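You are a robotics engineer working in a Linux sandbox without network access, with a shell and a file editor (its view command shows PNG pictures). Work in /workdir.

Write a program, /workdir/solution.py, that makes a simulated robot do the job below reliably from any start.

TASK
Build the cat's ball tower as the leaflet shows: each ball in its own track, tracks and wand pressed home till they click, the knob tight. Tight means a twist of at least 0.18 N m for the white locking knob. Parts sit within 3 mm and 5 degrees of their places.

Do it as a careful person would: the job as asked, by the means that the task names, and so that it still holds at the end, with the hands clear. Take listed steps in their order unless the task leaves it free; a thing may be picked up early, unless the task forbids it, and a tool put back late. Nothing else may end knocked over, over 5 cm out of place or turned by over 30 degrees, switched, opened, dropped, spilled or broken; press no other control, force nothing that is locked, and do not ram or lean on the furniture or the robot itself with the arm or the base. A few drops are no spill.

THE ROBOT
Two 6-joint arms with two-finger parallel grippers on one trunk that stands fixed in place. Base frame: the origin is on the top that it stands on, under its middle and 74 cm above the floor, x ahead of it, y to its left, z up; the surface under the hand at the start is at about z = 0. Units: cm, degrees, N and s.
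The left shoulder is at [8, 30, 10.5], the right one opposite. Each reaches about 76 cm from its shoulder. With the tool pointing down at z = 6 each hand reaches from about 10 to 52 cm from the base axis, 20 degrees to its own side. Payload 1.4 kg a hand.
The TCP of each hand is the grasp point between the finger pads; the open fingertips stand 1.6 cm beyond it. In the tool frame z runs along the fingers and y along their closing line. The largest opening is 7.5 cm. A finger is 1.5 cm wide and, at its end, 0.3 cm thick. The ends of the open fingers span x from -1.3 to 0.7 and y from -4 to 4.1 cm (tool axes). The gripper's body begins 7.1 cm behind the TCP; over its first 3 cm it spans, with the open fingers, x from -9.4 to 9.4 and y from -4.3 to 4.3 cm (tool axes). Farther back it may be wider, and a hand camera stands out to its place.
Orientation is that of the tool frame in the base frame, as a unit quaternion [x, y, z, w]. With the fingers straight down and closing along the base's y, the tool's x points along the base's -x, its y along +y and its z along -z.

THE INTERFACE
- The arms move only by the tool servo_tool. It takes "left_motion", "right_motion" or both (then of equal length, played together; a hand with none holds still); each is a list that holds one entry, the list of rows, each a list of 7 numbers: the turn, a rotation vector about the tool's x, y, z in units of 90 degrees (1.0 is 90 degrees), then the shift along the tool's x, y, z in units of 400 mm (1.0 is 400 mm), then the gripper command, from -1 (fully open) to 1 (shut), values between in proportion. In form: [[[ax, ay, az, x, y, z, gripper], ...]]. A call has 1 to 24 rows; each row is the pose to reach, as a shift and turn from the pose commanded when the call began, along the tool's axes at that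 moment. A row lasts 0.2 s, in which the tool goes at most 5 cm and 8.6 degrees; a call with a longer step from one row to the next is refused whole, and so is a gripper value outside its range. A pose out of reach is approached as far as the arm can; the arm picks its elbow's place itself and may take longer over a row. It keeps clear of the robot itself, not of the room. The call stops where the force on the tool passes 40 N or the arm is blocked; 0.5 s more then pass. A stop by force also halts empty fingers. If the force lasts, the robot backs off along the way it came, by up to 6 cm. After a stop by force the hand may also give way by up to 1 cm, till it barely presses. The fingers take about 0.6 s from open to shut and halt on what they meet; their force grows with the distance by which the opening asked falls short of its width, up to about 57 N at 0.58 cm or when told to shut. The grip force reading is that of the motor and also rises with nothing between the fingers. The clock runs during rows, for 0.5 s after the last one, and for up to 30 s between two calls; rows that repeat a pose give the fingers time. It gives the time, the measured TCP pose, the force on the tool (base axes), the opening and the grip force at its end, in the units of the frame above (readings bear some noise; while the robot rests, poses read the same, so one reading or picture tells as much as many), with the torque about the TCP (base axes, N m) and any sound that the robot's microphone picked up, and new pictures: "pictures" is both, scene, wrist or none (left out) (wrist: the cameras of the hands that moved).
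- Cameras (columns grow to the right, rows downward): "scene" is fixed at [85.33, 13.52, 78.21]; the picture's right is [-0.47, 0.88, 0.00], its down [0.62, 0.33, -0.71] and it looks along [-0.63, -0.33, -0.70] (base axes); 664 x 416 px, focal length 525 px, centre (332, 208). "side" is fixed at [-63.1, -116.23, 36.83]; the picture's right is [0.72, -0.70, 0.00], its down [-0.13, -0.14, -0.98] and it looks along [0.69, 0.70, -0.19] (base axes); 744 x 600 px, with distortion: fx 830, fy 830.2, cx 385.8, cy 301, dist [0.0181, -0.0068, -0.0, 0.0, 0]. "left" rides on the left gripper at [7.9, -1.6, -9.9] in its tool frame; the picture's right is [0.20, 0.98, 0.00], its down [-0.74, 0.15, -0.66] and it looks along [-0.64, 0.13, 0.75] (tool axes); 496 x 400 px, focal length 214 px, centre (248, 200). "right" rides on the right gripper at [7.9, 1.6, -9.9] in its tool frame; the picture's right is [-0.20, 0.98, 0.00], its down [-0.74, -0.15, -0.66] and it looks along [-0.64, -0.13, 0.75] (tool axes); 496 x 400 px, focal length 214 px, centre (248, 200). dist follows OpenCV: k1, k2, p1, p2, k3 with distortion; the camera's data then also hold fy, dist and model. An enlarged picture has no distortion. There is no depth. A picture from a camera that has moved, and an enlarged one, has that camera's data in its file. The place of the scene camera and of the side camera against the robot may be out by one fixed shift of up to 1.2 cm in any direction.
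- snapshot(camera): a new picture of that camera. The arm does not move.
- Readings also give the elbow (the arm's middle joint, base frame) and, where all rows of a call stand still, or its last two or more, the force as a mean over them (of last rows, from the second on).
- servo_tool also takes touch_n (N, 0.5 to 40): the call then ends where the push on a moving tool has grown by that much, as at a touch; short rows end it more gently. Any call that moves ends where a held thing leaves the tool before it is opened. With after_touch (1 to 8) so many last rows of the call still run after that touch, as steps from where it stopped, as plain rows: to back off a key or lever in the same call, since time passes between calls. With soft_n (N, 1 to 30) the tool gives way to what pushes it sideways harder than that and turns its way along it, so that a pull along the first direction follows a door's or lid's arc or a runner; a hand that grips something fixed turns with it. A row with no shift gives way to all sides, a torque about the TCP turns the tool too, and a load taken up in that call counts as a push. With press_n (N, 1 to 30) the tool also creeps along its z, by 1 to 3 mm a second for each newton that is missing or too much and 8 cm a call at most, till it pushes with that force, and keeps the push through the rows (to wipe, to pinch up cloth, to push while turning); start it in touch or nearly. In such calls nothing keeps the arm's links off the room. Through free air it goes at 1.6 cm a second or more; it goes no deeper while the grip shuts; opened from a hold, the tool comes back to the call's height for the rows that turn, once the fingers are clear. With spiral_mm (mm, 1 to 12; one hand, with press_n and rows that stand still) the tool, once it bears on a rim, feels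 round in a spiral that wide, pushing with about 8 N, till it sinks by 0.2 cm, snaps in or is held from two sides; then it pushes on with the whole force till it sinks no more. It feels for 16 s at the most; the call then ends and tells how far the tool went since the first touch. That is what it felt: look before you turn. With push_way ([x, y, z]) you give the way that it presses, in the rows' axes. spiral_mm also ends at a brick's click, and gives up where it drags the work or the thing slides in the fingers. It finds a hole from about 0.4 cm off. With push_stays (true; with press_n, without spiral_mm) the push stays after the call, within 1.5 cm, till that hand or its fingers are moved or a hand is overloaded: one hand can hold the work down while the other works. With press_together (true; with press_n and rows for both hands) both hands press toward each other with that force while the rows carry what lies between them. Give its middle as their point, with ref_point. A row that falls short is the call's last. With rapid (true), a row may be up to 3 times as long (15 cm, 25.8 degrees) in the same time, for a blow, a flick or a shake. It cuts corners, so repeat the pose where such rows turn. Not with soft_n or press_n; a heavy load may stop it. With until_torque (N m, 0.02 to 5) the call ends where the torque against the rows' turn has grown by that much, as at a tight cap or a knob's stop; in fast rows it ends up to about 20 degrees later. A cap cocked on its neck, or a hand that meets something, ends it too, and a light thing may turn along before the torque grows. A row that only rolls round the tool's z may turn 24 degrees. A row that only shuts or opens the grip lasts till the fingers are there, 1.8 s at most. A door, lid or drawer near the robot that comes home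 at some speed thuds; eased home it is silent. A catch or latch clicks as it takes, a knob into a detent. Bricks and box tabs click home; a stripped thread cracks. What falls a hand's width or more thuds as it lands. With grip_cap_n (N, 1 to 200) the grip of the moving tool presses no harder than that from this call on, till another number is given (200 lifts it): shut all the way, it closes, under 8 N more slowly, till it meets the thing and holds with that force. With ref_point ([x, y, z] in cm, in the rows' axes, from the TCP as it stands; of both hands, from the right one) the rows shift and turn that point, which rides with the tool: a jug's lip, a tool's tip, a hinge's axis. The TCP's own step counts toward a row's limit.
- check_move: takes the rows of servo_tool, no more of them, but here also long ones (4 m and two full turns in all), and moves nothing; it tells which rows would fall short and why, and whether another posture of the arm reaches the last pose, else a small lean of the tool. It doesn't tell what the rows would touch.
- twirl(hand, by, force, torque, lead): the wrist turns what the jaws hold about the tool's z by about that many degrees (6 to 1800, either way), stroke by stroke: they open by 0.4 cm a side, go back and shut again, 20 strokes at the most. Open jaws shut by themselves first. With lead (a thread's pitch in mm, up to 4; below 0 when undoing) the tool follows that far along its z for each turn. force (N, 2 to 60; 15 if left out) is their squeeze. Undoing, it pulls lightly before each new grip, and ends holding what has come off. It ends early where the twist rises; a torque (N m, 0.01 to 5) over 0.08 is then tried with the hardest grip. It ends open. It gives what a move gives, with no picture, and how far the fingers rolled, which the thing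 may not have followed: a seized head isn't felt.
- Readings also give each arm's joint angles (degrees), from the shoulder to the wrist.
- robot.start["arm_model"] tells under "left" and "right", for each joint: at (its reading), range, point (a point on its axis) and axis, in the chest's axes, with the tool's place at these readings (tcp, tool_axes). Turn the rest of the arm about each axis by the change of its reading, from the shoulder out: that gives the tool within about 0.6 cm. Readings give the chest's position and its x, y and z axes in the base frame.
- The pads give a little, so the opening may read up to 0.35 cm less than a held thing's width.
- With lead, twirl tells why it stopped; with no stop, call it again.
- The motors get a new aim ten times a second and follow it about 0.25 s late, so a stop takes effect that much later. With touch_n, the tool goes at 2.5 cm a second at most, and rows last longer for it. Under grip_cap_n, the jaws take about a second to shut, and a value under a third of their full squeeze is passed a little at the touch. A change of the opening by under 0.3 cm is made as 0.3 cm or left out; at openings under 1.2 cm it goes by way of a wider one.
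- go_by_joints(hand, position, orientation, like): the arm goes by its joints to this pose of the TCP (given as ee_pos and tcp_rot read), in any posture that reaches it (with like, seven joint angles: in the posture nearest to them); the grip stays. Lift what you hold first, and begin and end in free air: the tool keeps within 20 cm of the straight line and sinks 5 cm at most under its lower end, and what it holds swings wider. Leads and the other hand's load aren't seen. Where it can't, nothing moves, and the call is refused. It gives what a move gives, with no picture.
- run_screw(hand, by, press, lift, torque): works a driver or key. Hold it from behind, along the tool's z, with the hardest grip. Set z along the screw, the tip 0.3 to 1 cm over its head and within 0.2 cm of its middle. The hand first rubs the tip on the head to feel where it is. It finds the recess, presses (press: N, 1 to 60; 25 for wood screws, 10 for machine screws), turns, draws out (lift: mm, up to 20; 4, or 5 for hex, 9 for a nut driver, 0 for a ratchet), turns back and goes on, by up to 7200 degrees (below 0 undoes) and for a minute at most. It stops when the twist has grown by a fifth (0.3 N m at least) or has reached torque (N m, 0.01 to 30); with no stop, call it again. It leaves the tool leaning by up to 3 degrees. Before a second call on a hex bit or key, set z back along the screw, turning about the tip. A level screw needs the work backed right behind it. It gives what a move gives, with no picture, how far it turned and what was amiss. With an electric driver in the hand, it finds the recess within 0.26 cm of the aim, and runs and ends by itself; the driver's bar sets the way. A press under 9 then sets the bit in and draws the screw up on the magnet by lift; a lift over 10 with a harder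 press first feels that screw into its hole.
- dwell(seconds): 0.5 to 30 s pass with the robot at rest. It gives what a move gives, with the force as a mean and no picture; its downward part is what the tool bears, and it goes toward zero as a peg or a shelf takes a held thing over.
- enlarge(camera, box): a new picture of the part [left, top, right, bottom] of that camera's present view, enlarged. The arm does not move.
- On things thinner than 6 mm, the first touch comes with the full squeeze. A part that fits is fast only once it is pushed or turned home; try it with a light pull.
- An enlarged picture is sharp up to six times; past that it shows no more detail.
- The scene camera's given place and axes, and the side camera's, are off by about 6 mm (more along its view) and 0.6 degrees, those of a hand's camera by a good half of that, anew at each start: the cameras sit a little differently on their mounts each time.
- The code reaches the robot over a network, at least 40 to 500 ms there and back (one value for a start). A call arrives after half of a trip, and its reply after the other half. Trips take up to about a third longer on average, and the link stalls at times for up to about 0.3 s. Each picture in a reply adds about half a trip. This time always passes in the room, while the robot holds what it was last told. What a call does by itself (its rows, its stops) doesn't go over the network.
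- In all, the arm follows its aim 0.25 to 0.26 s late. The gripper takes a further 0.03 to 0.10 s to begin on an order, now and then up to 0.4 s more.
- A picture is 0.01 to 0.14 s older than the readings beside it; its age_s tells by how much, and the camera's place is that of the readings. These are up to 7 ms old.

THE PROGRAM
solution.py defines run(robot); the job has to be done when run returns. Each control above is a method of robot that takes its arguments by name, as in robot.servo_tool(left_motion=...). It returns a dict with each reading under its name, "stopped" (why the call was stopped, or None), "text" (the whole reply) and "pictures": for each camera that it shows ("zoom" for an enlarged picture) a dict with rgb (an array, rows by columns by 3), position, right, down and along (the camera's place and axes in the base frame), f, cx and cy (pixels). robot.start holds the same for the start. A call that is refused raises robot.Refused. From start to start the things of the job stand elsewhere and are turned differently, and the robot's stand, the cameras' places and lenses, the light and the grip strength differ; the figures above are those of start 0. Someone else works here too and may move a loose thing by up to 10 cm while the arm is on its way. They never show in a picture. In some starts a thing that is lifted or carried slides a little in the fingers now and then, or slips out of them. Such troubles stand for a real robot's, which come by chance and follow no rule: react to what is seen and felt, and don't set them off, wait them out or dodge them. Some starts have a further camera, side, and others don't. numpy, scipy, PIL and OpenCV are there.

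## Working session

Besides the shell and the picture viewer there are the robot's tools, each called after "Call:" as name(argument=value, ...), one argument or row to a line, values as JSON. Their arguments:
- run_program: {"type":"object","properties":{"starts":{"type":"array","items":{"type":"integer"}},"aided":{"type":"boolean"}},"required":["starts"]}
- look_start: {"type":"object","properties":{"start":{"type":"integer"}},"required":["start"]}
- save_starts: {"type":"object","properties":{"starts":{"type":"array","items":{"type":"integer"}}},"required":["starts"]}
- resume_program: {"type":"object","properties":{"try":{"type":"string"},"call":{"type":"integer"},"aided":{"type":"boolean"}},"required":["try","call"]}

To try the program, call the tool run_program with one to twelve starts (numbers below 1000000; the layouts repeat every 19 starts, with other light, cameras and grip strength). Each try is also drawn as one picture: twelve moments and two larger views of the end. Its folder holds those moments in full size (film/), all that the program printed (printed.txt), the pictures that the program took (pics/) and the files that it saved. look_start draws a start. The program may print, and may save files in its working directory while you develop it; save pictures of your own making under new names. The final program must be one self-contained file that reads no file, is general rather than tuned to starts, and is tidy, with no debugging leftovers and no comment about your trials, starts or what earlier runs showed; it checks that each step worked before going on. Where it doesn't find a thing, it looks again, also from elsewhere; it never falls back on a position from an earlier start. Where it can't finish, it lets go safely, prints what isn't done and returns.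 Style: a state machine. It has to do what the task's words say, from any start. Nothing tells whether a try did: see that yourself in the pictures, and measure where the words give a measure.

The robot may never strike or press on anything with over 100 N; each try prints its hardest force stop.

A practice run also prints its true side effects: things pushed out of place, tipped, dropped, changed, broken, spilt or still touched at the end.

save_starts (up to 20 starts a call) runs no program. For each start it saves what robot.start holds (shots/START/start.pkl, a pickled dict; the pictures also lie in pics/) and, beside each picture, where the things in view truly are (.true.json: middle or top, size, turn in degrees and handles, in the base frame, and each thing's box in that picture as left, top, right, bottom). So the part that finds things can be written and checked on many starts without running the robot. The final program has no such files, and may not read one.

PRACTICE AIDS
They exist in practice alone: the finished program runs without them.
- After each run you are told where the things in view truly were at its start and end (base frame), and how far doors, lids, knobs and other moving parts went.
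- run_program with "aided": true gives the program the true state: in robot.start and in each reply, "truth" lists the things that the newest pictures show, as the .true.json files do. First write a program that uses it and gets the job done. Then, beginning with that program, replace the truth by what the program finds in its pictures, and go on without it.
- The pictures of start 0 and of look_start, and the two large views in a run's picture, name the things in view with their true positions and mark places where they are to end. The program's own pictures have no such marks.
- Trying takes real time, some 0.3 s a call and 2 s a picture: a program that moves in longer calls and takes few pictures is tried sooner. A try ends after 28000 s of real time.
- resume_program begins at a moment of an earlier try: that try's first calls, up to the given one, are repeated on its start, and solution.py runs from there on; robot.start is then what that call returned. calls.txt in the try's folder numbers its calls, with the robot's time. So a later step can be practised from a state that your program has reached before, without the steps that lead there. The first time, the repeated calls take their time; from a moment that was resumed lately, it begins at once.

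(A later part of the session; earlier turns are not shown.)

Call:
run_program(
  starts=[8024,8021,8027,8025],
  aided=true,
)

```text
start 8024: the program ran to its end; ended at 1381 s after 686 calls; force stops 0; side effects: none; picture: runs/039_start8024/film.png
truly, at the start (base frame, cm): purple track foot middle [23.7, -30.1, 3.0], turned -86.0 degrees; yellow track ball middle [21.3, -55.6, 2.2], turned -89.0 degrees; pink track ball middle [21.4, -63.6, 2.2], turned -89.0 degrees; green track ball middle [21.2, -47.6, 2.2], turned -89.0 degrees; blue track cover middle [37.2, 2.1, 1.3], turned -109.0 degrees; teal track middle [22.0, -2.6, 3.2], turned -109.0 degrees; orange track middle [34.7, -50.5, 4.1], turned -89.0 degrees; white locking knob middle [30.4, -63.5, 1.7], turned -89.0 degrees; red teaser wand middle [39.9, -63.9, 5.2], turned -89.0 degrees; ball tower leaflet middle [57.9, -25.3, 13.3], turned -90.0 degrees; purple t-shirt middle [59.2, 23.8, 4.4], its own corners (two of the hem, then the upper outer ends) [[49.8, 23.0, 0.3], [60.2, 25.6, 0.2], [51.1, 10.9, 1.2], [52.3, 29.7, 0.1]], the middle of its top edge [70.2, 20.6, 0.5], 12% lying open; grey ball tray middle [30.8, -55.5, 0.9], turned -89.0 degrees; white track tray middle [27.9, -1.0, 0.6], turned -109.0 degrees; beige component tray middle [25.0, -29.8, -27.6], turned -90.0 degrees; game token middle [80.0, -40.0, -0.3], turned 90.0 degrees; game token middle [80.0, -40.0, -0.8], turned 60.0 degrees
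truly, at the end (base frame, cm): purple track foot middle [24.7, -30.5, 3.0], turned -87.0 degrees; yellow track ball middle [31.6, -30.3, 2.5], turned -28.0 degrees; pink track ball middle [19.4, -28.8, 7.1], turned 137.0 degrees; green track ball middle [28.0, -33.2, 11.7], turned 32.0 degrees; blue track cover middle [24.8, -30.5, 15.0], turned -159.0 degrees; teal track middle [24.7, -30.5, 7.7], turned -171.0 degrees; orange track middle [24.7, -30.5, 13.2], turned -54.0 degrees; white locking knob middle [24.7, -30.5, 17.2], turned -40.0 degrees; red teaser wand middle [24.7, -30.5, 22.0], turned -46.0 degrees; grey ball tray middle [30.8, -55.5, 0.9], turned -89.0 degrees
46 TEST displace teal track [ 19.7  -28.22   0.  ]
60 TEST result right 0.0 -45.0 [ 19.67 -28.33   0.01] [('foot', [19.8, -28.1, 3.0], 0, -86.0)]
60 choose: the tower has been moved out of easy reach
74 BACK right 0.0 -45.0 [ 23.92 -29.92   0.01] [('foot', [24.1, -29.7, 3.0], 0, -86.0)]
148 TEST displace orange track [ 19.76 -29.1    0.  ]
162 TEST result right 0.0 -45.0 [ 19.64 -29.03   0.01] [('foot', [19.8, -28.9, 3.0], 0, -86.0)]
162 choose: the tower has been moved out of easy reach
176 BACK right 0.0 -45.0 [ 23.96 -30.01   0.01] [('foot', [24.1, -29.8, 3.0], 0, -85.0)]
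234 TEST displace cover [ 19.59 -31.61   0.  ]
249 TEST result right 28.0 45.0 [ 19.63 -31.75  -0.03] [('foot', [19.6, -31.5, 3.0], 0, -86.0)]
249 choose: the tower has been moved out of easy reach
263 move_tower: something is in the way to the tower
263 BACK left 56.0 0.0 [ 19.   -31.7   -0.05] [('foot', [19.6, -31.5, 3.0], 0, -86.0)]
263 choose: the tower has been moved out of easy reach
273 move_tower: something is in the way to the tower
273 BACK left 56.0 0.0 [ 19.3  -31.59   0.05] [('foot', [19.6, -31.5, 3.0], 0, -86.0)]
273 choose: the tower has been moved out of easy reach
296 BACK left 56.0 0.0 [ 23.57 -30.17  -0.11] [('foot', [24.2, -30.1, 3.0], 0, -86.0)]
598 The knob is tight: it stood 0.42 N m.
602 TEST displace wand [ 19.47 -31.22   0.  ]
616 TEST result right 16.0 0.0 [ 19.21 -31.21   0.04] [('foot', [19.3, -30.9, 3.0], 0, -85.0)]
616 choose: the tower has been moved out of easy reach
643 BACK left 59.99999999999999 0.0 [ 23.8  -30.39   0.  ] [('foot', [24.7, -30.5, 3.0], 0, -87.0)]
686 The ball tower is built.

start 8021: the program ran to its end; ended at 1368 s after 679 calls; force stops 0; side effects: none; picture: runs/039_start8021/film.png
truly, at the start (base frame, cm): purple track foot middle [23.7, -21.9, 3.0], turned -168.0 degrees; yellow track ball middle [18.4, -56.7, 2.2], turned -73.0 degrees; pink track ball middle [20.7, -64.4, 2.2], turned -73.0 degrees; green track ball middle [16.1, -49.1, 2.2], turned -73.0 degrees; blue track cover middle [37.1, 14.4, 1.3], turned -90.0 degrees; teal track middle [24.2, 5.0, 3.2], turned -90.0 degrees; orange track middle [29.9, -48.1, 4.1], turned -73.0 degrees; white locking knob middle [29.4, -61.8, 1.7], turned -73.0 degrees; red teaser wand middle [38.6, -59.6, 5.2], turned -73.0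 degrees; ball tower leaflet middle [57.5, -25.3, 13.3], turned -90.0 degrees; purple t-shirt middle [59.2, 23.8, 4.4], its own corners (two of the hem, then the upper outer ends) [[49.8, 23.0, 0.3], [60.2, 25.6, 0.2], [51.1, 10.9, 1.2], [52.3, 29.7, 0.1]], the middle of its top edge [70.2, 20.6, 0.5], 12% lying open; white track tray middle [29.2, 8.4, 0.6], turned -90.0 degrees; grey ball tray middle [27.5, -54.0, 0.9], turned -73.0 degrees; game token middle [80.0, -40.0, -0.3], turned 90.0 degrees; game token middle [80.0, -40.0, -0.8], turned 60.0 degrees; game token middle [80.0, -40.0, -1.2], turned 30.0 degrees
truly, at the end (base frame, cm): purple track foot middle [23.7, -20.7, 3.0], turned -171.0 degrees; yellow track ball middle [30.2, -18.4, 2.5], turned 15.0 degrees; pink track ball middle [23.9, -26.1, 7.1], turned 21.0 degrees; green track ball middle [25.8, -24.6, 11.7], turned -57.0 degrees; blue track cover middle [23.8, -20.8, 15.0], turned -125.0 degrees; teal track middle [23.7, -20.7, 7.7], turned -117.0 degrees; orange track middle [23.7, -20.7, 13.2], turned -15.0 degrees; white locking knob middle [23.7, -20.7, 17.2], turned 34.0 degrees; red teaser wand middle [23.7, -20.7, 22.0], turned -5.0 degrees; grey ball tray middle [27.5, -54.0, 0.9], turned -73.0 degrees
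48 TEST displace teal track [ 17.93 -23.99   0.  ]
67 TEST result right 0.0 -45.0 [ 18.67 -23.81   0.01] [('foot', [18.3, -23.9, 3.0], 0, -168.0)]
148 TEST displace orange track [ 19.38 -25.4    0.  ]
164 TEST result right 0.0 -45.0 [ 19.76 -26.15   0.03] [('foot', [19.3, -26.2, 3.0], 0, -168.0)]
164 choose: the tower has been moved out of easy reach
178 BACK right 0.0 -45.0 [ 24.01 -21.97   0.01] [('foot', [23.6, -22.0, 3.0], 0, -168.0)]
240 TEST displace cover [ 18.03 -24.1    0.  ]
259 TEST result right 24.0 -45.0 [ 19.2  -23.67  -0.03] [('foot', [18.3, -23.9, 3.0], 0, -168.0)]
259 choose: the tower has been moved out of easy reach
286 BACK left 44.0 0.0 [ 23.69 -21.81   0.01] [('foot', [23.6, -21.9, 3.0], 0, -169.0)]
591 The knob is tight: it stood 0.36 N m.
595 TEST displace wand [ 18.45 -24.29   0.  ]
613 TEST result right 16.0 0.0 [ 19.05 -24.52  -0.  ] [('foot', [18.3, -24.6, 3.0], 0, -170.0)]
613 choose: the tower has been moved out of easy reach
639 BACK left 48.0 0.0 [ 23.92 -20.79  -0.16] [('foot', [23.7, -20.7, 3.0], 0, -171.0)]
679 The ball tower is built.

start 8027: the program ran to its end; ended at 1269 s after 654 calls; force stops 0; side effects: none; picture: runs/039_start8027/film.png
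truly, at the start (base frame, cm): purple track foot middle [24.4, 17.8, 3.0], turned 33.0 degrees; yellow track ball middle [18.7, -15.8, 2.2], turned -82.0 degrees; pink track ball middle [19.8, -23.8, 2.2], turned -82.0 degrees; green track ball middle [17.6, -7.9, 2.2], turned -82.0 degrees; blue track cover middle [38.8, 52.0, 1.3], turned -92.0 degrees; teal track middle [25.7, 43.1, 3.2], turned -92.0 degrees; orange track middle [31.3, -9.0, 4.1], turned -82.0 degrees; white locking knob middle [28.7, -22.5, 1.7], turned -82.0 degrees; red teaser wand middle [38.2, -21.7, 5.2], turned -82.0 degrees; ball tower leaflet middle [57.2, 15.7, 13.3], turned -91.0 degrees; white track tray middle [30.8, 46.3, 0.6], turned -92.0 degrees; grey ball tray middle [28.1, -14.5, 0.9], turned -82.0 degrees; purple t-shirt middle [59.2, 63.8, 4.4], its own corners (two of the hem, then the upper outer ends) [[49.8, 63.0, 0.3], [60.2, 65.6, 0.2], [51.1, 50.9, 1.2], [52.3, 69.7, 0.1]], the middle of its top edge [70.2, 60.6, 0.5], 12% lying open; model tower middle [83.0, 33.0, 0.6], turned -172.0 degrees
truly, at the end (base frame, cm): purple track foot middle [19.1, 23.9, 3.0], turned 31.0 degrees; yellow track ball middle [24.6, 20.2, 2.5], turned -45.0 degrees; pink track ball middle [24.0, 21.6, 7.1], turned -125.0 degrees; green track ball middle [23.2, 23.2, 11.7], turned -94.0 degrees; blue track cover middle [19.1, 24.0, 15.0], turned -161.0 degrees; teal track middle [19.1, 23.9, 7.7], turned -161.0 degrees; orange track middle [19.1, 23.9, 13.2], turned -46.0 degrees; white locking knob middle [19.1, 23.9, 17.2], turned -6.0 degrees; red teaser wand middle [19.1, 23.9, 22.0], turned -19.0 degrees; white track tray middle [30.8, 46.3, 0.6], turned -92.0 degrees; grey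 ball tray middle [28.1, -14.5, 0.9], turned -82.0 degrees; mainboard middle [22.0, 63.4, -25.5], turned -90.0 degrees
51 TEST displace teal track [18.99 22.9   0.  ]
65 TEST result left 0.0 45.0 [19.1 23.   0. ] [('foot', [19.7, 23.0, 3.0], 0, 33.0)]
65 choose: the tower has been moved out of easy reach
79 BACK left 0.0 45.0 [24.03 18.38  0.03] [('foot', [24.6, 18.3, 3.0], 0, 33.0)]
141 TEST displace orange track [17.38 21.78  0.  ]
160 TEST result left 0.0 45.0 [18.13 21.52  0.01] [('foot', [18.3, 21.7, 3.0], 0, 32.0)]
231 TEST displace cover [17.96 22.07  0.  ]
258 TEST result right 40.0 0.0 [17.75 21.05 -0.04] [('foot', [18.4, 20.8, 3.0], 0, 33.0)]
258 choose: the tower has been moved out of easy reach
276 BACK right 36.0 0.0 [24.13 18.15  0.05] [('foot', [24.7, 18.1, 3.0], 0, 32.0)]
576 The knob is tight: it stood 0.35 N m.
580 TEST displace wand [19.23 23.68  0.  ]
595 TEST result left 24.0 45.0 [18.84 23.83  0.03] [('foot', [19.1, 23.9, 3.0], 0, 31.0)]
654 The ball tower is built.

start 8025: the program ran to its end; ended at 4523 s after 3172 calls; force stops 0; side effects: none; picture: runs/039_start8025/film.png
truly, at the start (base frame, cm): purple track foot middle [27.8, -25.6, 3.0], turned 47.0 degrees; yellow track ball middle [20.8, -55.8, 2.2], turned -88.0 degrees; pink track ball middle [21.1, -63.8, 2.2], turned -88.0 degrees; green track ball middle [20.5, -47.8, 2.2], turned -88.0 degrees; blue track cover middle [32.9, 14.7, 1.3], turned -72.0 degrees; teal track middle [23.7, 1.7, 3.2], turned -72.0 degrees; orange track middle [34.1, -50.3, 4.1], turned -88.0 degrees; white locking knob middle [30.1, -63.5, 1.7], turned -88.0 degrees; red teaser wand middle [39.6, -63.6, 5.2], turned -88.0 degrees; ball tower leaflet middle [58.5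, -29.6, 13.3], turned -91.0 degrees; purple t-shirt middle [59.2, 23.8, 4.4], its own corners (two of the hem, then the upper outer ends) [[49.8, 23.0, 0.3], [60.2, 25.6, 0.2], [51.1, 10.9, 1.2], [52.3, 29.7, 0.1]], the middle of its top edge [70.2, 20.6, 0.5], 12% lying open; white track tray middle [27.3, 6.6, 0.6], turned -72.0 degrees; grey ball tray middle [30.3, -55.4, 0.9], turned -88.0 degrees; beige component tray middle [25.0, -29.8, -27.6], turned -90.0 degrees; game token middle [80.0, -40.0, -0.3], turned 90.0 degrees; model tower middle [83.0, -24.0, 0.6], turned 0.0 degrees
truly, at the end (base frame, cm): purple track foot middle [20.6, -25.9, 3.0], turned 47.0 degrees; yellow track ball middle [27.2, -24.3, 2.5], turned -11.0 degrees; pink track ball middle [15.5, -27.8, 7.1], turned 24.0 degrees; green track ball middle [25.0, -25.5, 11.7], turned -9.0 degrees; blue track cover middle [20.6, -25.9, 15.0], turned -116.0 degrees; teal track middle [20.6, -25.9, 7.7], turned -123.0 degrees; orange track middle [20.6, -25.9, 13.2], turned -39.0 degrees; white locking knob middle [20.6, -25.9, 17.9], turned -16.0 degrees; red teaser wand middle [39.6, -63.6, 5.2], turned -88.0 degrees; grey ball tray middle [30.3, -55.4, 0.9], turned -88.0 degrees
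truly, parts that move: brown mailer right front ear turns from 90 (shut) to 0 (open) degrees: -0 at the start, -0 to -0 on the way, -0 at the end
67 TEST displace teal track [ 19.92 -25.81   0.  ]
81 TEST result right 0.0 -45.0 [ 19.86 -25.83   0.02] [('foot', [21.2, -26.0, 3.0], 0, 47.0)]
81 choose: the tower has been moved out of easy reach
95 BACK right 0.0 -45.0 [ 26.73 -25.55   0.02] [('foot', [28.0, -25.6, 3.0], 0, 47.0)]
151 TEST displace orange track [ 19.57 -24.92   0.  ]
165 TEST result right 0.0 -45.0 [ 19.55 -24.91   0.03] [('foot', [20.8, -25.0, 3.0], 0, 47.0)]
165 choose: the tower has been moved out of easy reach
179 BACK right 0.0 -45.0 [ 26.66 -25.53   0.01] [('foot', [28.0, -25.7, 3.0], 0, 47.0)]
235 TEST displace cover [ 19.58 -25.89   0.  ]
249 TEST result right 12.0 -45.0 [ 19.62 -25.79   0.04] [('foot', [20.6, -26.0, 3.0], 0, 47.0)]
249 choose: the tower has been moved out of easy reach
262 move_tower: something is in the way to the tower
262 BACK left 48.0 0.0 [ 20.45 -26.36   0.  ] [('foot', [20.6, -26.0, 3.0], 0, 47.0)]
262 choose: the tower has been moved out of easy reach
271 move_tower: something is in the way to the tower
271 BACK left 48.0 0.0 [ 20.37 -26.35  -0.02] [('foot', [20.6, -26.0, 3.0], 0, 47.0)]
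271 choose: the tower has been moved out of easy reach
281 move_tower: something is in the way to the tower
281 BACK left 48.0 0.0 [ 20.51 -26.29   0.07] [('foot', [20.6, -26.0, 3.0], 0, 47.0)]
316 choose: the tower has been moved out of easy reach
316 move_tower: the tower has to stay where it is
316 BACK right 18.0 0.0 [ 19.48 -25.78  -0.01] [('foot', [20.6, -26.0, 3.0], 0, 47.0)]
3169 screw_knob: the knob does not get tight
3169 Not done: knob, wand
```

```bash
cd /workdir/runs; stat -c '%y %n' 034_start53023/film.png 035_*/film.png 036*/film.png 037*/film.png 038*/film.png 039*/film.png | sort | cut -c12-19,36-; nproc; uptime; ps aux --sort=-%cpu | head -4 | cut -c1-150
```

```text
00:00:00 034_start53023/film.png
00:00:00 035_start7017/film.png
00:00:00 035_start8001/film.png
00:00:00 035_start8002/film.png
00:00:00 035_start8003/film.png
00:00:00 035_start8004/film.png
00:00:00 035_start8005/film.png
00:00:00 035_start8006/film.png
00:00:00 035_start8007/film.png
00:00:00 035_start8008/film.png
00:00:00 035_start8009/film.png
00:00:00 035_start8010/film.png
00:00:00 035_start8011/film.png
00:00:00 036_start8005/film.png
00:00:00 037_start8005/film.png
00:00:00 038_start8021/film.png
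00:00:00 038_start8024/film.png
00:00:00 038_start8025/film.png
00:00:00 038_start8027/film.png
00:00:00 039_start8021/film.png
00:00:00 039_start8024/film.png
00:00:00 039_start8025/film.png
00:00:00 039_start8027/film.png
2
 09:02:41 up 17:40,  0 users,  load average: 0.13, 0.12, 0.09
USER       PID %CPU %MEM    VSZ   RSS TTY      STAT START   TIME COMMAND
root      3769  0.6  0.0      0     0 ?        I    Dec25   4:43 [kdamond.0]
root         1  0.4  0.3  67268 14328 ?        S<Ll Dec25   4:37 /process_api --firecracker-init --addr 0.0.0.0:2024 --max-ws-buffer-size 32768 --bloc
```

```bash
cd /workdir/dev; cat p1_base.py p3_vision.py p4_arm.py p5_job.py > ../solution.py; cp ../solution.py old/clean_v2.py; python -m py_compile ../solution.py; python -m pyflakes ../solution.py 2>&1 | head; awk 'length>135' ../solution.py | wc -l; wc -l ../solution.py; grep -n "open(\|pickle\|truth" ../solution.py
```

```text
python3.13: No module named pyflakes
3
1579 ../solution.py
```

Call:
run_program(
  starts=[9001,9002,9003,9004,9005,9006,9007,9008,9009,9010,9011,9012],
)

```text
start 9001: the program ran to its end; ended at 953 s after 507 calls; force stops 0; side effects: none; picture: runs/040_start9001/film.png
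truly, at the start (base frame, cm): purple track foot middle [29.0, -23.5, 3.0], turned 26.0 degrees; yellow track ball middle [19.3, -53.8, 2.2], turned -86.0 degrees; pink track ball middle [19.8, -61.8, 2.2], turned -86.0 degrees; green track ball middle [18.7, -45.8, 2.2], turned -86.0 degrees; blue track cover middle [34.7, 10.8, 1.3], turned -93.0 degrees; teal track middle [21.3, 2.1, 3.2], turned -93.0 degrees; orange track middle [32.4, -47.8, 4.1], turned -86.0 degrees; white locking knob middle [28.8, -61.1, 1.7], turned -86.0 degrees; red teaser wand middle [38.3, -60.9, 5.2], turned -86.0 degrees; ball tower leaflet middle [56.1, -28.0, 13.3], turned -87.0 degrees; purple t-shirt middle [59.2, 23.8, 4.4], its own corners (two of the hem, then the upper outer ends) [[49.8, 23.0, 0.3], [60.2, 25.6, 0.2], [51.1, 10.9, 1.2], [52.3, 29.7, 0.1]], the middle of its top edge [70.2, 20.6, 0.5], 12% lying open; grey ball tray middle [28.7, -53.1, 0.9], turned -86.0 degrees; white track tray middle [26.5, 5.3, 0.6], turned -93.0 degrees; black mainboard tray middle [25.0, 25.4, -27.8], turned -90.0 degrees; beige component tray middle [25.0, -29.8, -27.6], turned -90.0 degrees; game token middle [80.0, -40.0, -0.3], turned 90.0 degrees
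truly, at the end (base frame, cm): purple track foot middle [29.1, -23.7, 3.0], turned 26.0 degrees; yellow track ball middle [35.4, -21.4, 2.5], turned -9.0 degrees; pink track ball middle [34.4, -22.0, 7.1], turned -3.0 degrees; green track ball middle [33.4, -22.5, 11.7], turned -21.0 degrees; blue track cover middle [29.2, -23.8, 15.0], turned -134.0 degrees; teal track middle [29.1, -23.7, 7.7], turned -143.0 degrees; orange track middle [29.1, -23.7, 13.2], turned -37.0 degrees; white locking knob middle [29.1, -23.7, 17.2], turned 25.0 degrees; red teaser wand middle [29.1, -23.7, 22.0], turned -27.0 degrees; grey ball tray middle [28.7, -53.1, 0.9], turned -86.0 degrees
truly, parts that move: brown mailer right front ear turns from 90 (shut) to 0 (open) degrees: -0 at the start, -0 to -0 on the way, -0 at the end
The knob is tight: it stood 0.35 N m.
The ball tower is built.

start 9002: the program ran to its end; ended at 1008 s after 549 calls; force stops 0; side effects: none; picture: runs/040_start9002/film.png
truly, at the start (base frame, cm): purple track foot middle [28.9, 17.9, 3.0], turned 172.0 degrees; yellow track ball middle [19.5, -13.7, 2.2], turned -91.0 degrees; pink track ball middle [19.4, -21.7, 2.2], turned -91.0 degrees; green track ball middle [19.6, -5.7, 2.2], turned -91.0 degrees; blue track cover middle [36.7, 54.9, 1.3], turned -85.0 degrees; teal track middle [24.7, 44.4, 3.2], turned -85.0 degrees; orange track middle [33.1, -8.9, 4.1], turned -91.0 degrees; white locking knob middle [28.4, -21.8, 1.7], turned -91.0 degrees; red teaser wand middle [37.9, -22.5, 5.2], turned -91.0 degrees; ball tower leaflet middle [57.2, 17.1, 13.3], turned -90.0 degrees; grey ball tray middle [29.0, -13.9, 0.9], turned -91.0 degrees; white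 track tray middle [29.4, 48.3, 0.6], turned -85.0 degrees; purple t-shirt middle [59.2, 63.8, 4.4], its own corners (two of the hem, then the upper outer ends) [[49.8, 63.0, 0.3], [60.2, 65.6, 0.2], [51.1, 50.9, 1.2], [52.3, 69.7, 0.1]], the middle of its top edge [70.2, 60.6, 0.5], 12% lying open; model tower middle [83.0, 33.0, 0.6], turned -172.0 degrees
truly, at the end (base frame, cm): purple track foot middle [29.0, 17.7, 3.0], turned 171.0 degrees; yellow track ball middle [35.1, 14.6, 2.5], turned -47.0 degrees; pink track ball middle [34.4, 16.2, 7.1], turned -74.0 degrees; green track ball middle [33.1, 16.1, 11.7], turned -63.0 degrees; blue track cover middle [28.9, 17.7, 15.0], turned -153.0 degrees; teal track middle [29.0, 17.7, 7.7], turned -149.0 degrees; orange track middle [29.0, 17.7, 13.2], turned -64.0 degrees; white locking knob middle [29.0, 17.7, 17.2], turned -9.0 degrees; red teaser wand middle [29.0, 17.7, 22.0], turned -59.0 degrees; white track tray middle [29.4, 48.3, 0.6], turned -85.0 degrees
The knob is tight: it stood 0.33 N m.
The ball tower is built.

start 9003: the program ran to its end; ended at 901 s after 526 calls; force stops 0; side effects: none; picture: runs/040_start9003/film.png
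truly, at the start (base frame, cm): purple track foot middle [24.1, -21.9, 3.0], turned 10.0 degrees; yellow track ball middle [18.3, -53.2, 2.2], turned -100.0 degrees; pink track ball middle [16.9, -61.1, 2.2], turned -100.0 degrees; green track ball middle [19.7, -45.3, 2.2], turned -100.0 degrees; blue track cover middle [36.3, 13.2, 1.3], turned -102.0 degrees; teal track middle [21.9, 6.5, 3.2], turned -102.0 degrees; orange track middle [32.5, -50.6, 4.1], turned -100.0 degrees; white locking knob middle [25.8, -62.6, 1.7], turned -100.0 degrees; red teaser wand middle [35.1, -64.7, 5.2], turned -100.0 degrees; ball tower leaflet middle [57.3, -26.2, 13.3], turned -92.0 degrees; purple t-shirt middle [59.2, 23.8, 4.4], its own corners (two of the hem, then the upper outer ends) [[49.8, 23.0, 0.3], [60.2, 25.6, 0.2], [51.1, 10.9, 1.2], [52.3, 29.7, 0.1]], the middle of its top edge [70.2, 20.6, 0.5], 12% lying open; white track tray middle [27.5, 8.9, 0.6], turned -102.0 degrees; grey ball tray middle [27.7, -54.8, 0.9], turned -100.0 degrees; game token middle [80.0, -40.0, -0.3], turned 90.0 degrees; game token middle [80.0, -40.0, -0.8], turned 60.0 degrees; game token middle [80.0, -40.0, -1.2], turned 30.0 degrees
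truly, at the end (base frame, cm): purple track foot middle [24.2, -22.3, 3.0], turned 9.0 degrees; yellow track ball middle [30.4, -19.2, 2.5], turned -13.0 degrees; pink track ball middle [29.3, -20.1, 7.1], turned -2.0 degrees; green track ball middle [28.2, -21.0, 11.7], turned -21.0 degrees; blue track cover middle [24.2, -22.3, 15.0], turned -134.0 degrees; teal track middle [24.2, -22.3, 7.7], turned -145.0 degrees; orange track middle [24.2, -22.3, 13.2], turned -35.0 degrees; white locking knob middle [24.2, -22.3, 17.2], turned 18.0 degrees; red teaser wand middle [24.2, -22.3, 22.0], turned -25.0 degrees; grey ball tray middle [27.7, -54.8, 0.9], turned -100.0 degrees
truly, parts that move: brown mailer front wall turns from 90 (shut) to 0 (open) degrees: 0 at the start, 0 to 0 on the way, 0 at the end
The knob is tight: it stood 0.41 N m.
The ball tower is built.

start 9004: the program ran to its end; ended at 862 s after 512 calls; force stops 0; side effects: none; picture: runs/040_start9004/film.png
truly, at the start (base frame, cm): purple track foot middle [29.2, -28.4, 3.0], turned -15.0 degrees; yellow track ball middle [21.5, -56.2, 2.2], turned -88.0 degrees; pink track ball middle [21.8, -64.2, 2.2], turned -88.0 degrees; green track ball middle [21.3, -48.2, 2.2], turned -88.0 degrees; blue track cover middle [35.8, 10.6, 1.3], turned -104.0 degrees; teal track middle [21.0, 4.6, 3.2], turned -104.0 degrees; orange track middle [34.9, -50.8, 4.1], turned -88.0 degrees; white locking knob middle [30.8, -63.9, 1.7], turned -88.0 degrees; red teaser wand middle [40.3, -64.2, 5.2], turned -88.0 degrees; ball tower leaflet middle [57.1, -25.7, 13.3], turned -90.0 degrees; purple t-shirt middle [59.2, 23.8, 4.4], its own corners (two of the hem,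 then the upper outer ends) [[49.8, 23.0, 0.3], [60.2, 25.6, 0.2], [51.1, 10.9, 1.2], [52.3, 29.7, 0.1]], the middle of its top edge [70.2, 20.6, 0.5], 12% lying open; white track tray middle [26.7, 6.7, 0.6], turned -104.0 degrees; grey ball tray middle [31.0, -55.9, 0.9], turned -88.0 degrees; mainboard middle [22.0, 23.4, -25.5], turned -90.0 degrees; black mainboard tray middle [25.0, 25.4, -27.8], turned -90.0 degrees; beige component tray middle [25.0, -29.8, -27.6], turned -90.0 degrees
truly, at the end (base frame, cm): purple track foot middle [29.0, -28.7, 3.0], turned -15.0 degrees; yellow track ball middle [35.8, -27.4, 2.5], turned -21.0 degrees; pink track ball middle [34.6, -27.4, 7.1], turned -17.0 degrees; green track ball middle [33.2, -28.3, 11.7], turned -34.0 degrees; blue track cover middle [29.1, -28.7, 15.0], turned -168.0 degrees; teal track middle [29.0, -28.7, 7.7], turned -168.0 degrees; orange track middle [29.0, -28.7, 13.2], turned -46.0 degrees; white locking knob middle [29.0, -28.7, 17.2], turned 8.0 degrees; red teaser wand middle [29.0, -28.7, 22.0], turned -38.0 degrees; grey ball tray middle [31.0, -55.9, 0.9], turned -88.0 degrees
truly, parts that move: brown mailer right outer wall turns from 90 (shut) to 0 (open) degrees: -0 at the start, -0 to -0 on the way, -0 at the end
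approach: the cover has moved
approach: the cover is not where it was
The knob is tight: it stood 0.42 N m.
The ball tower is built.

start 9005: the program ran to its end; ended at 972 s after 533 calls; force stops 0; side effects: none; picture: runs/040_start9005/film.png
truly, at the start (base frame, cm): purple track foot middle [29.8, -23.1, 3.0], turned 140.0 degrees; yellow track ball middle [19.9, -51.5, 2.2], turned -101.0 degrees; pink track ball middle [18.4, -59.4, 2.2], turned -101.0 degrees; green track ball middle [21.5, -43.7, 2.2], turned -101.0 degrees; blue track cover middle [35.5, 10.8, 1.3], turned -101.0 degrees; teal track middle [21.1, 3.9, 3.2], turned -101.0 degrees; orange track middle [34.1, -49.2, 4.1], turned -101.0 degrees; white locking knob middle [27.2, -61.1, 1.7], turned -101.0 degrees; red teaser wand middle [36.4, -63.5, 5.2], turned -101.0 degrees; purple t-shirt middle [59.2, 23.8, 4.4], its own corners (two of the hem, then the upper outer ends) [[49.8, 23.0, 0.3], [60.2, 25.6, 0.2], [51.1, 10.9, 1.2], [52.3, 29.7, 0.1]], the middle of its top edge [70.2, 20.6, 0.5], 12% lying open; grey ball tray middle [29.2, -53.4, 0.9], turned -101.0 degrees; white track tray middle [26.7, 6.4, 0.6], turned -101.0 degrees
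truly, at the end (base frame, cm): purple track foot middle [30.0, -23.3, 3.0], turned 139.0 degrees; yellow track ball middle [36.3, -21.3, 2.5], turned -28.0 degrees; pink track ball middle [35.3, -22.0, 7.1], turned -18.0 degrees; green track ball middle [34.2, -22.5, 11.7], turned -43.0 degrees; blue track cover middle [29.9, -23.3, 15.0], turned -142.0 degrees; teal track middle [30.0, -23.3, 7.7], turned -154.0 degrees; orange track middle [30.0, -23.3, 13.2], turned -52.0 degrees; white locking knob middle [30.0, -23.3, 17.2], turned -9.0 degrees; red teaser wand middle [30.0, -23.3, 22.0], turned -38.0 degrees; grey ball tray middle [29.2, -53.4, 0.9], turned -101.0 degrees
The knob is tight: it stood 0.43 N m.
The ball tower is built.

start 9006: the program ran to its end; ended at 1050 s after 521 calls; force stops 0; side effects: none; picture: runs/040_start9006/film.png
truly, at the start (base frame, cm): purple track foot middle [24.6, -23.1, 3.0], turned -157.0 degrees; yellow track ball middle [17.0, -51.0, 2.2], turned -90.0 degrees; pink track ball middle [17.0, -59.0, 2.2], turned -90.0 degrees; green track ball middle [17.0, -43.0, 2.2], turned -90.0 degrees; blue track cover middle [32.3, 11.0, 1.3], turned -104.0 degrees; teal track middle [17.6, 4.8, 3.2], turned -104.0 degrees; orange track middle [30.5, -46.0, 4.1], turned -90.0 degrees; white locking knob middle [26.0, -59.0, 1.7], turned -90.0 degrees; red teaser wand middle [35.5, -59.5, 5.2], turned -90.0 degrees; purple t-shirt middle [54.2, 28.8, 4.4], its own corners (two of the hem, then the upper outer ends) [[44.8, 28.0, 0.3], [55.2, 30.6, 0.2], [46.1, 15.9, 1.2], [47.3, 34.7, 0.1]], the middle of its top edge [65.2, 25.6, 0.5], 12% lying open; grey ball tray middle [26.5, -51.0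, 0.9], turned -90.0 degrees; white track tray middle [23.3, 7.0, 0.6], turned -104.0 degrees
truly, at the end (base frame, cm): purple track foot middle [24.7, -23.4, 3.0], turned -157.0 degrees; yellow track ball middle [31.0, -20.6, 2.5], turned -2.0 degrees; pink track ball middle [29.6, -20.8, 7.1], turned 4.0 degrees; green track ball middle [29.0, -22.7, 11.7], turned 8.0 degrees; blue track cover middle [24.8, -23.4, 15.0], turned -142.0 degrees; teal track middle [24.7, -23.4, 7.7], turned -158.0 degrees; orange track middle [24.7, -23.4, 13.2], turned -34.0 degrees; white locking knob middle [24.7, -23.4, 17.2], turned 27.0 degrees; red teaser wand middle [24.7, -23.4, 22.0], turned -23.0 degrees; grey ball tray middle [26.5, -51.0, 0.9], turned -90.0 degrees
The knob is tight: it stood 0.33 N m.
The ball tower is built.

start 9007: the program ran to its end; ended at 970 s after 554 calls; force stops 0; side effects: none; picture: runs/040_start9007/film.png
truly, at the start (base frame, cm): purple track foot middle [24.8, 13.3, 3.0], turned -28.0 degrees; yellow track ball middle [17.8, -15.7, 2.2], turned -88.0 degrees; pink track ball middle [18.0, -23.7, 2.2], turned -88.0 degrees; green track ball middle [17.5, -7.7, 2.2], turned -88.0 degrees; blue track cover middle [34.9, 55.2, 1.3], turned -79.0 degrees; teal track middle [24.1, 43.5, 3.2], turned -79.0 degrees; orange track middle [31.1, -10.3, 4.1], turned -88.0 degrees; white locking knob middle [27.0, -23.4, 1.7], turned -88.0 degrees; red teaser wand middle [36.5, -23.6, 5.2], turned -88.0 degrees; grey ball tray middle [27.3, -15.4, 0.9], turned -88.0 degrees; ball tower leaflet middle [57.8, 15.5, 13.3], turned -89.0 degrees; white track tray middle [28.3, 47.9, 0.6], turned -79.0 degrees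; purple t-shirt middle [59.2, 63.8, 4.4], its own corners (two of the hem, then the upper outer ends) [[49.8, 63.0, 0.3], [60.2, 65.6, 0.2], [51.1, 50.9, 1.2], [52.3, 69.7, 0.1]], the middle of its top edge [70.2, 60.6, 0.5], 12% lying open; model tower middle [83.0, 33.0, 0.6], turned -172.0 degrees
truly, at the end (base frame, cm): purple track foot middle [24.6, 13.1, 3.0], turned -28.0 degrees; yellow track ball middle [21.5, 7.1, 2.5], turned -47.0 degrees; pink track ball middle [21.7, 8.2, 7.1], turned -2.0 degrees; green track ball middle [27.6, 9.8, 11.7], turned -58.0 degrees; blue track cover middle [24.7, 13.1, 15.0], turned -161.0 degrees; teal track middle [24.6, 13.1, 7.7], turned -157.0 degrees; orange track middle [24.6, 13.1, 13.2], turned -73.0 degrees; white locking knob middle [24.6, 13.1, 17.2], turned -18.0 degrees; red teaser wand middle [24.6, 13.1, 22.0], turned -32.0 degrees; white track tray middle [28.3, 47.9, 0.6], turned -79.0 degrees; grey ball tray middle [27.3, -15.4, 0.9], turned -88.0 degrees
The knob is tight: it stood 0.42 N m.
The ball tower is built.

start 9008: the program ran to its end; ended at 1128 s after 608 calls; force stops 0; side effects: none; picture: runs/040_start9008/film.png
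truly, at the start (base frame, cm): purple track foot middle [28.8, 8.1, 3.0], turned -22.0 degrees; yellow track ball middle [21.5, -25.2, 2.2], turned -90.0 degrees; pink track ball middle [21.5, -33.2, 2.2], turned -90.0 degrees; green track ball middle [21.6, -17.2, 2.2], turned -90.0 degrees; blue track cover middle [38.2, 42.0, 1.3], turned -88.0 degrees; teal track middle [25.8, 32.0, 3.2], turned -88.0 degrees; orange track middle [35.1, -20.3, 4.1], turned -90.0 degrees; white locking knob middle [30.5, -33.3, 1.7], turned -90.0 degrees; red teaser wand middle [40.0, -33.9, 5.2], turned -90.0 degrees; grey ball tray middle [31.0, -25.3, 0.9], turned -90.0 degrees; white track tray middle [30.6, 35.7, 0.6], turned -88.0 degrees; ball tower leaflet middle [58.8, 5.0, 13.3], turned -91.0 degrees; purple t-shirt middle [59.2, 53.8, 4.4], its own corners (two of the hem, then the upper outer ends) [[49.8, 53.0, 0.3], [60.2, 55.6, 0.2], [51.1, 40.9, 1.2], [52.3, 59.7, 0.1]], the middle of its top edge [70.2, 50.6, 0.5], 12% lying open; model tower middle [83.0, 23.0, 0.6], turned -172.0 degrees
truly, at the end (base frame, cm): purple track foot middle [29.0, 8.0, 3.0], turned -23.0 degrees; yellow track ball middle [24.3, 12.8, 2.5], turned -58.0 degrees; pink track ball middle [25.8, 3.4, 7.1], turned 9.0 degrees; green track ball middle [25.8, 10.9, 11.7], turned -64.0 degrees; blue track cover middle [29.0, 8.0, 15.0], turned -158.0 degrees; teal track middle [29.0, 8.0, 7.7], turned -164.0 degrees; orange track middle [29.0, 8.0, 13.2], turned -50.0 degrees; white locking knob middle [29.0, 8.0, 17.2], turned 5.0 degrees; red teaser wand middle [29.0, 8.0, 22.0], turned -24.0 degrees; white track tray middle [30.6, 35.7, 0.6], turned -88.0 degrees; grey ball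 tray middle [31.1, -25.3, 0.9], turned -90.0 degrees
verify: the yellow ball is not seen in its place
The knob is tight: it stood 0.40 N m.
The ball tower is built.

start 9009: the program ran to its end; ended at 1030 s after 516 calls; force stops 0; side effects: none; picture: runs/040_start9009/film.png
truly, at the start (base frame, cm): purple track foot middle [23.7, -21.9, 3.0], turned -168.0 degrees; yellow track ball middle [18.4, -56.7, 2.2], turned -73.0 degrees; pink track ball middle [20.7, -64.4, 2.2], turned -73.0 degrees; green track ball middle [16.1, -49.1, 2.2], turned -73.0 degrees; blue track cover middle [37.1, 14.4, 1.3], turned -90.0 degrees; teal track middle [24.2, 5.0, 3.2], turned -90.0 degrees; orange track middle [29.9, -48.1, 4.1], turned -73.0 degrees; white locking knob middle [29.4, -61.8, 1.7], turned -73.0 degrees; red teaser wand middle [38.6, -59.6, 5.2], turned -73.0 degrees; ball tower leaflet middle [57.5, -25.3, 13.3], turned -90.0 degrees; purple t-shirt middle [59.2, 23.8, 4.4], its own corners (two of the hem, then the upper outer ends) [[49.8, 23.0, 0.3], [60.2, 25.6, 0.2], [51.1, 10.9, 1.2], [52.3, 29.7, 0.1]], the middle of its top edge [70.2, 20.6, 0.5], 12% lying open; white track tray middle [29.2, 8.4, 0.6], turned -90.0 degrees; grey ball tray middle [27.5, -54.0, 0.9], turned -73.0 degrees; mainboard middle [22.0, 23.4, -25.5], turned -90.0 degrees; black mainboard tray middle [25.0, 25.4, -27.8], turned -90.0 degrees; beige component tray middle [25.0, -29.8, -27.6], turned -90.0 degrees
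truly, at the end (base frame, cm): purple track foot middle [23.5, -21.8, 3.0], turned -170.0 degrees; yellow track ball middle [29.7, -19.4, 2.5], turned 12.0 degrees; pink track ball middle [28.9, -20.1, 7.1], turned 11.0 degrees; green track ball middle [27.4, -19.7, 11.7], turned 2.0 degrees; blue track cover middle [23.5, -21.8, 15.0], turned -125.0 degrees; teal track middle [23.5, -21.8, 7.7], turned -130.0 degrees; orange track middle [23.5, -21.8, 13.2], turned -8.0 degrees; white locking knob middle [23.5, -21.8, 17.2], turned 30.0 degrees; red teaser wand middle [23.5, -21.8, 22.0], turned -7.0 degrees; grey ball tray middle [27.5, -54.0, 0.9], turned -73.0 degrees
approach: the orange track has moved
The knob is tight: it stood 0.33 N m.
The ball tower is built.

start 9010: the program ran to its end; ended at 1012 s after 533 calls; force stops 0; side effects: none; picture: runs/040_start9010/film.png
truly, at the start (base frame, cm): purple track foot middle [30.5, -5.6, 3.0], turned 89.0 degrees; yellow track ball middle [20.0, -32.7, 2.2], turned -97.0 degrees; pink track ball middle [19.0, -40.6, 2.2], turned -97.0 degrees; green track ball middle [20.9, -24.7, 2.2], turned -97.0 degrees; blue track cover middle [38.4, 29.4, 1.3], turned -94.0 degrees; teal track middle [24.9, 20.9, 3.2], turned -94.0 degrees; orange track middle [33.9, -29.2, 4.1], turned -97.0 degrees; white locking knob middle [28.0, -41.6, 1.7], turned -97.0 degrees; red teaser wand middle [37.4, -43.2, 5.2], turned -97.0 degrees; white track tray middle [30.1, 24.0, 0.6], turned -94.0 degrees; grey ball tray middle [29.4, -33.7, 0.9], turned -97.0 degrees; purple t-shirt middle [59.2, 43.8, 4.4], its own corners (two of the hem, then the upper outer ends) [[49.8, 43.0, 0.3],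 [60.2, 45.6, 0.2], [51.1, 30.9, 1.2], [52.3, 49.7, 0.1]], the middle of its top edge [70.2, 40.6, 0.5], 12% lying open; ball tower leaflet middle [57.6, -6.3, 13.3], turned -90.0 degrees
truly, at the end (base frame, cm): purple track foot middle [30.7, -5.8, 3.0], turned 89.0 degrees; yellow track ball middle [26.1, -10.9, 2.5], turned 12.0 degrees; pink track ball middle [26.9, -9.8, 7.1], turned 17.0 degrees; green track ball middle [28.9, -1.9, 11.7], turned -85.0 degrees; blue track cover middle [30.7, -5.8, 15.0], turned -149.0 degrees; teal track middle [30.7, -5.8, 7.7], turned -149.0 degrees; orange track middle [30.7, -5.8, 13.2], turned -52.0 degrees; white locking knob middle [30.7, -5.8, 17.2], turned 18.0 degrees; red teaser wand middle [30.7, -5.8, 22.0], turned -28.0 degrees; grey ball tray middle [29.4, -33.7, 0.9], turned -97.0 degrees; white track tray middle [30.2, 24.0, 0.6], turned -94.0 degrees
The knob is tight: it stood 0.34 N m.
The ball tower is built.

start 9011: the program ran to its end; ended at 963 s after 530 calls; force stops 0; side effects: none; picture: runs/040_start9011/film.png
truly, at the start (base frame, cm): purple track foot middle [23.7, -4.4, 3.0], turned 127.0 degrees; yellow track ball middle [20.9, -32.7, 2.2], turned -95.0 degrees; pink track ball middle [20.3, -40.7, 2.2], turned -95.0 degrees; green track ball middle [21.6, -24.8, 2.2], turned -95.0 degrees; blue track cover middle [36.2, 34.5, 1.3], turned -92.0 degrees; teal track middle [23.0, 25.4, 3.2], turned -92.0 degrees; orange track middle [34.8, -28.9, 4.1], turned -95.0 degrees; white locking knob middle [29.2, -41.5, 1.7], turned -95.0 degrees; red teaser wand middle [38.7, -42.7, 5.2], turned -95.0 degrees; white track tray middle [28.1, 28.8, 0.6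], turned -92.0 degrees; purple t-shirt middle [59.2, 43.8, 4.4], its own corners (two of the hem, then the upper outer ends) [[49.8, 43.0, 0.3], [60.2, 45.6, 0.2], [51.1, 30.9, 1.2], [52.3, 49.7, 0.1]], the middle of its top edge [70.2, 40.6, 0.5], 12% lying open; grey ball tray middle [30.4, -33.5, 0.9], turned -95.0 degrees; teal lever tray middle [55.0, 45.4, -13.9], turned -90.0 degrees; small white button middle [49.0, 52.9, -13.2], turned -90.0 degrees; ball tower leaflet middle [57.8, -6.0, 13.3], turned -87.0 degrees
truly, at the end (base frame, cm): purple track foot middle [23.8, -4.5, 3.0], turned 127.0 degrees; yellow track ball middle [19.9, -10.2, 2.5], turned 23.0 degrees; pink track ball middle [20.7, -9.1, 7.1], turned 27.0 degrees; green track ball middle [21.5, -8.3, 11.7], turned -26.0 degrees; blue track cover middle [23.9, -4.5, 15.0], turned -166.0 degrees; teal track middle [23.8, -4.5, 7.7], turned -165.0 degrees; orange track middle [23.8, -4.5, 13.2], turned -41.0 degrees; white locking knob middle [23.8, -4.5, 17.2], turned 32.0 degrees; red teaser wand middle [23.8, -4.5, 22.0], turned -17.0 degrees; grey ball tray middle [30.4, -33.5, 0.9], turned -95.0 degrees; white track tray middle [28.1, 28.7, 0.6], turned -92.0 degrees; small white button middle [49.0, 52.9, -13.2], turned -90.0 degrees
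The knob is tight: it stood 0.35 N m.
The ball tower is built.

start 9012: the program ran to its end; ended at 888 s after 534 calls; force stops 0; side effects: none; picture: runs/040_start9012/film.png
truly, at the start (base frame, cm): purple track foot middle [23.7, -30.1, 3.0], turned -86.0 degrees; yellow track ball middle [21.3, -55.6, 2.2], turned -89.0 degrees; pink track ball middle [21.4, -63.6, 2.2], turned -89.0 degrees; green track ball middle [21.2, -47.6, 2.2], turned -89.0 degrees; blue track cover middle [37.2, 2.1, 1.3], turned -109.0 degrees; teal track middle [22.0, -2.6, 3.2], turned -109.0 degrees; orange track middle [34.7, -50.5, 4.1], turned -89.0 degrees; white locking knob middle [30.4, -63.5, 1.7], turned -89.0 degrees; red teaser wand middle [39.9, -63.9, 5.2], turned -89.0 degrees; ball tower leaflet middle [57.9, -25.3, 13.3], turned -90.0 degrees; purple t-shirt middle [59.2, 23.8, 4.4], its own corners (two of the hem, then the upper outer ends) [[49.8, 23.0, 0.3], [60.2, 25.6, 0.2], [51.1, 10.9, 1.2], [52.3, 29.7, 0.1]], the middle of its top edge [70.2, 20.6, 0.5], 12% lying open; grey ball tray middle [30.8, -55.5, 0.9], turned -89.0 degrees; white track tray middle [27.9, -1.0, 0.6], turned -109.0 degrees; game token middle [80.0, -40.0, -0.3], turned 90.0 degrees; game token middle [80.0, -40.0, -0.8], turned 60.0 degrees; game token middle [80.0, -40.0, -1.2], turned 30.0 degrees
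truly, at the end (base frame, cm): purple track foot middle [23.8, -30.6, 3.0], turned -87.0 degrees; yellow track ball middle [30.6, -29.8, 2.5], turned -29.0 degrees; pink track ball middle [29.4, -30.4, 7.1], turned -23.0 degrees; green track ball middle [28.0, -30.8, 11.7], turned -42.0 degrees; blue track cover middle [23.8, -30.6, 15.0], turned -157.0 degrees; teal track middle [23.8, -30.6, 7.7], turned -168.0 degrees; orange track middle [23.8, -30.6, 13.2], turned -54.0 degrees; white locking knob middle [23.8, -30.6, 17.2], turned -40.0 degrees; red teaser wand middle [23.8, -30.6, 22.0], turned -47.0 degrees; grey ball tray middle [30.8, -55.5, 0.9], turned -89.0 degrees
The knob is tight: it stood 0.39 N m.
The ball tower is built.
```

```bash
cd /workdir; ls; cmp solution.py dev/old/clean_v2.py && echo same; wc -l solution.py; ls -d */ | head; ls tries 2>/dev/null | tail -20
```

```text
__pycache__
dev
mont.py
pics
runs
shots
solution.py
start0
same
1579 solution.py
__pycache__/
dev/
pics/
runs/
shots/
start0/
```

```bash
cd /workdir; ls runs | tail -30; ls runs/$(ls runs | tail -1)
```

```text
035_start8004
035_start8005
035_start8006
035_start8007
035_start8008
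035_start8009
035_start8010
035_start8011
036_start8005
037_start8005
038_start8021
038_start8024
038_start8025
038_start8027
039_start8021
039_start8024
039_start8025
039_start8027
040_start9001
040_start9002
040_start9003
040_start9004
040_start9005
040_start9006
040_start9007
040_start9008
040_start9009
040_start9010
040_start9011
040_start9012
calls.txt
film
film.png
pics
printed.txt
solution.py
```

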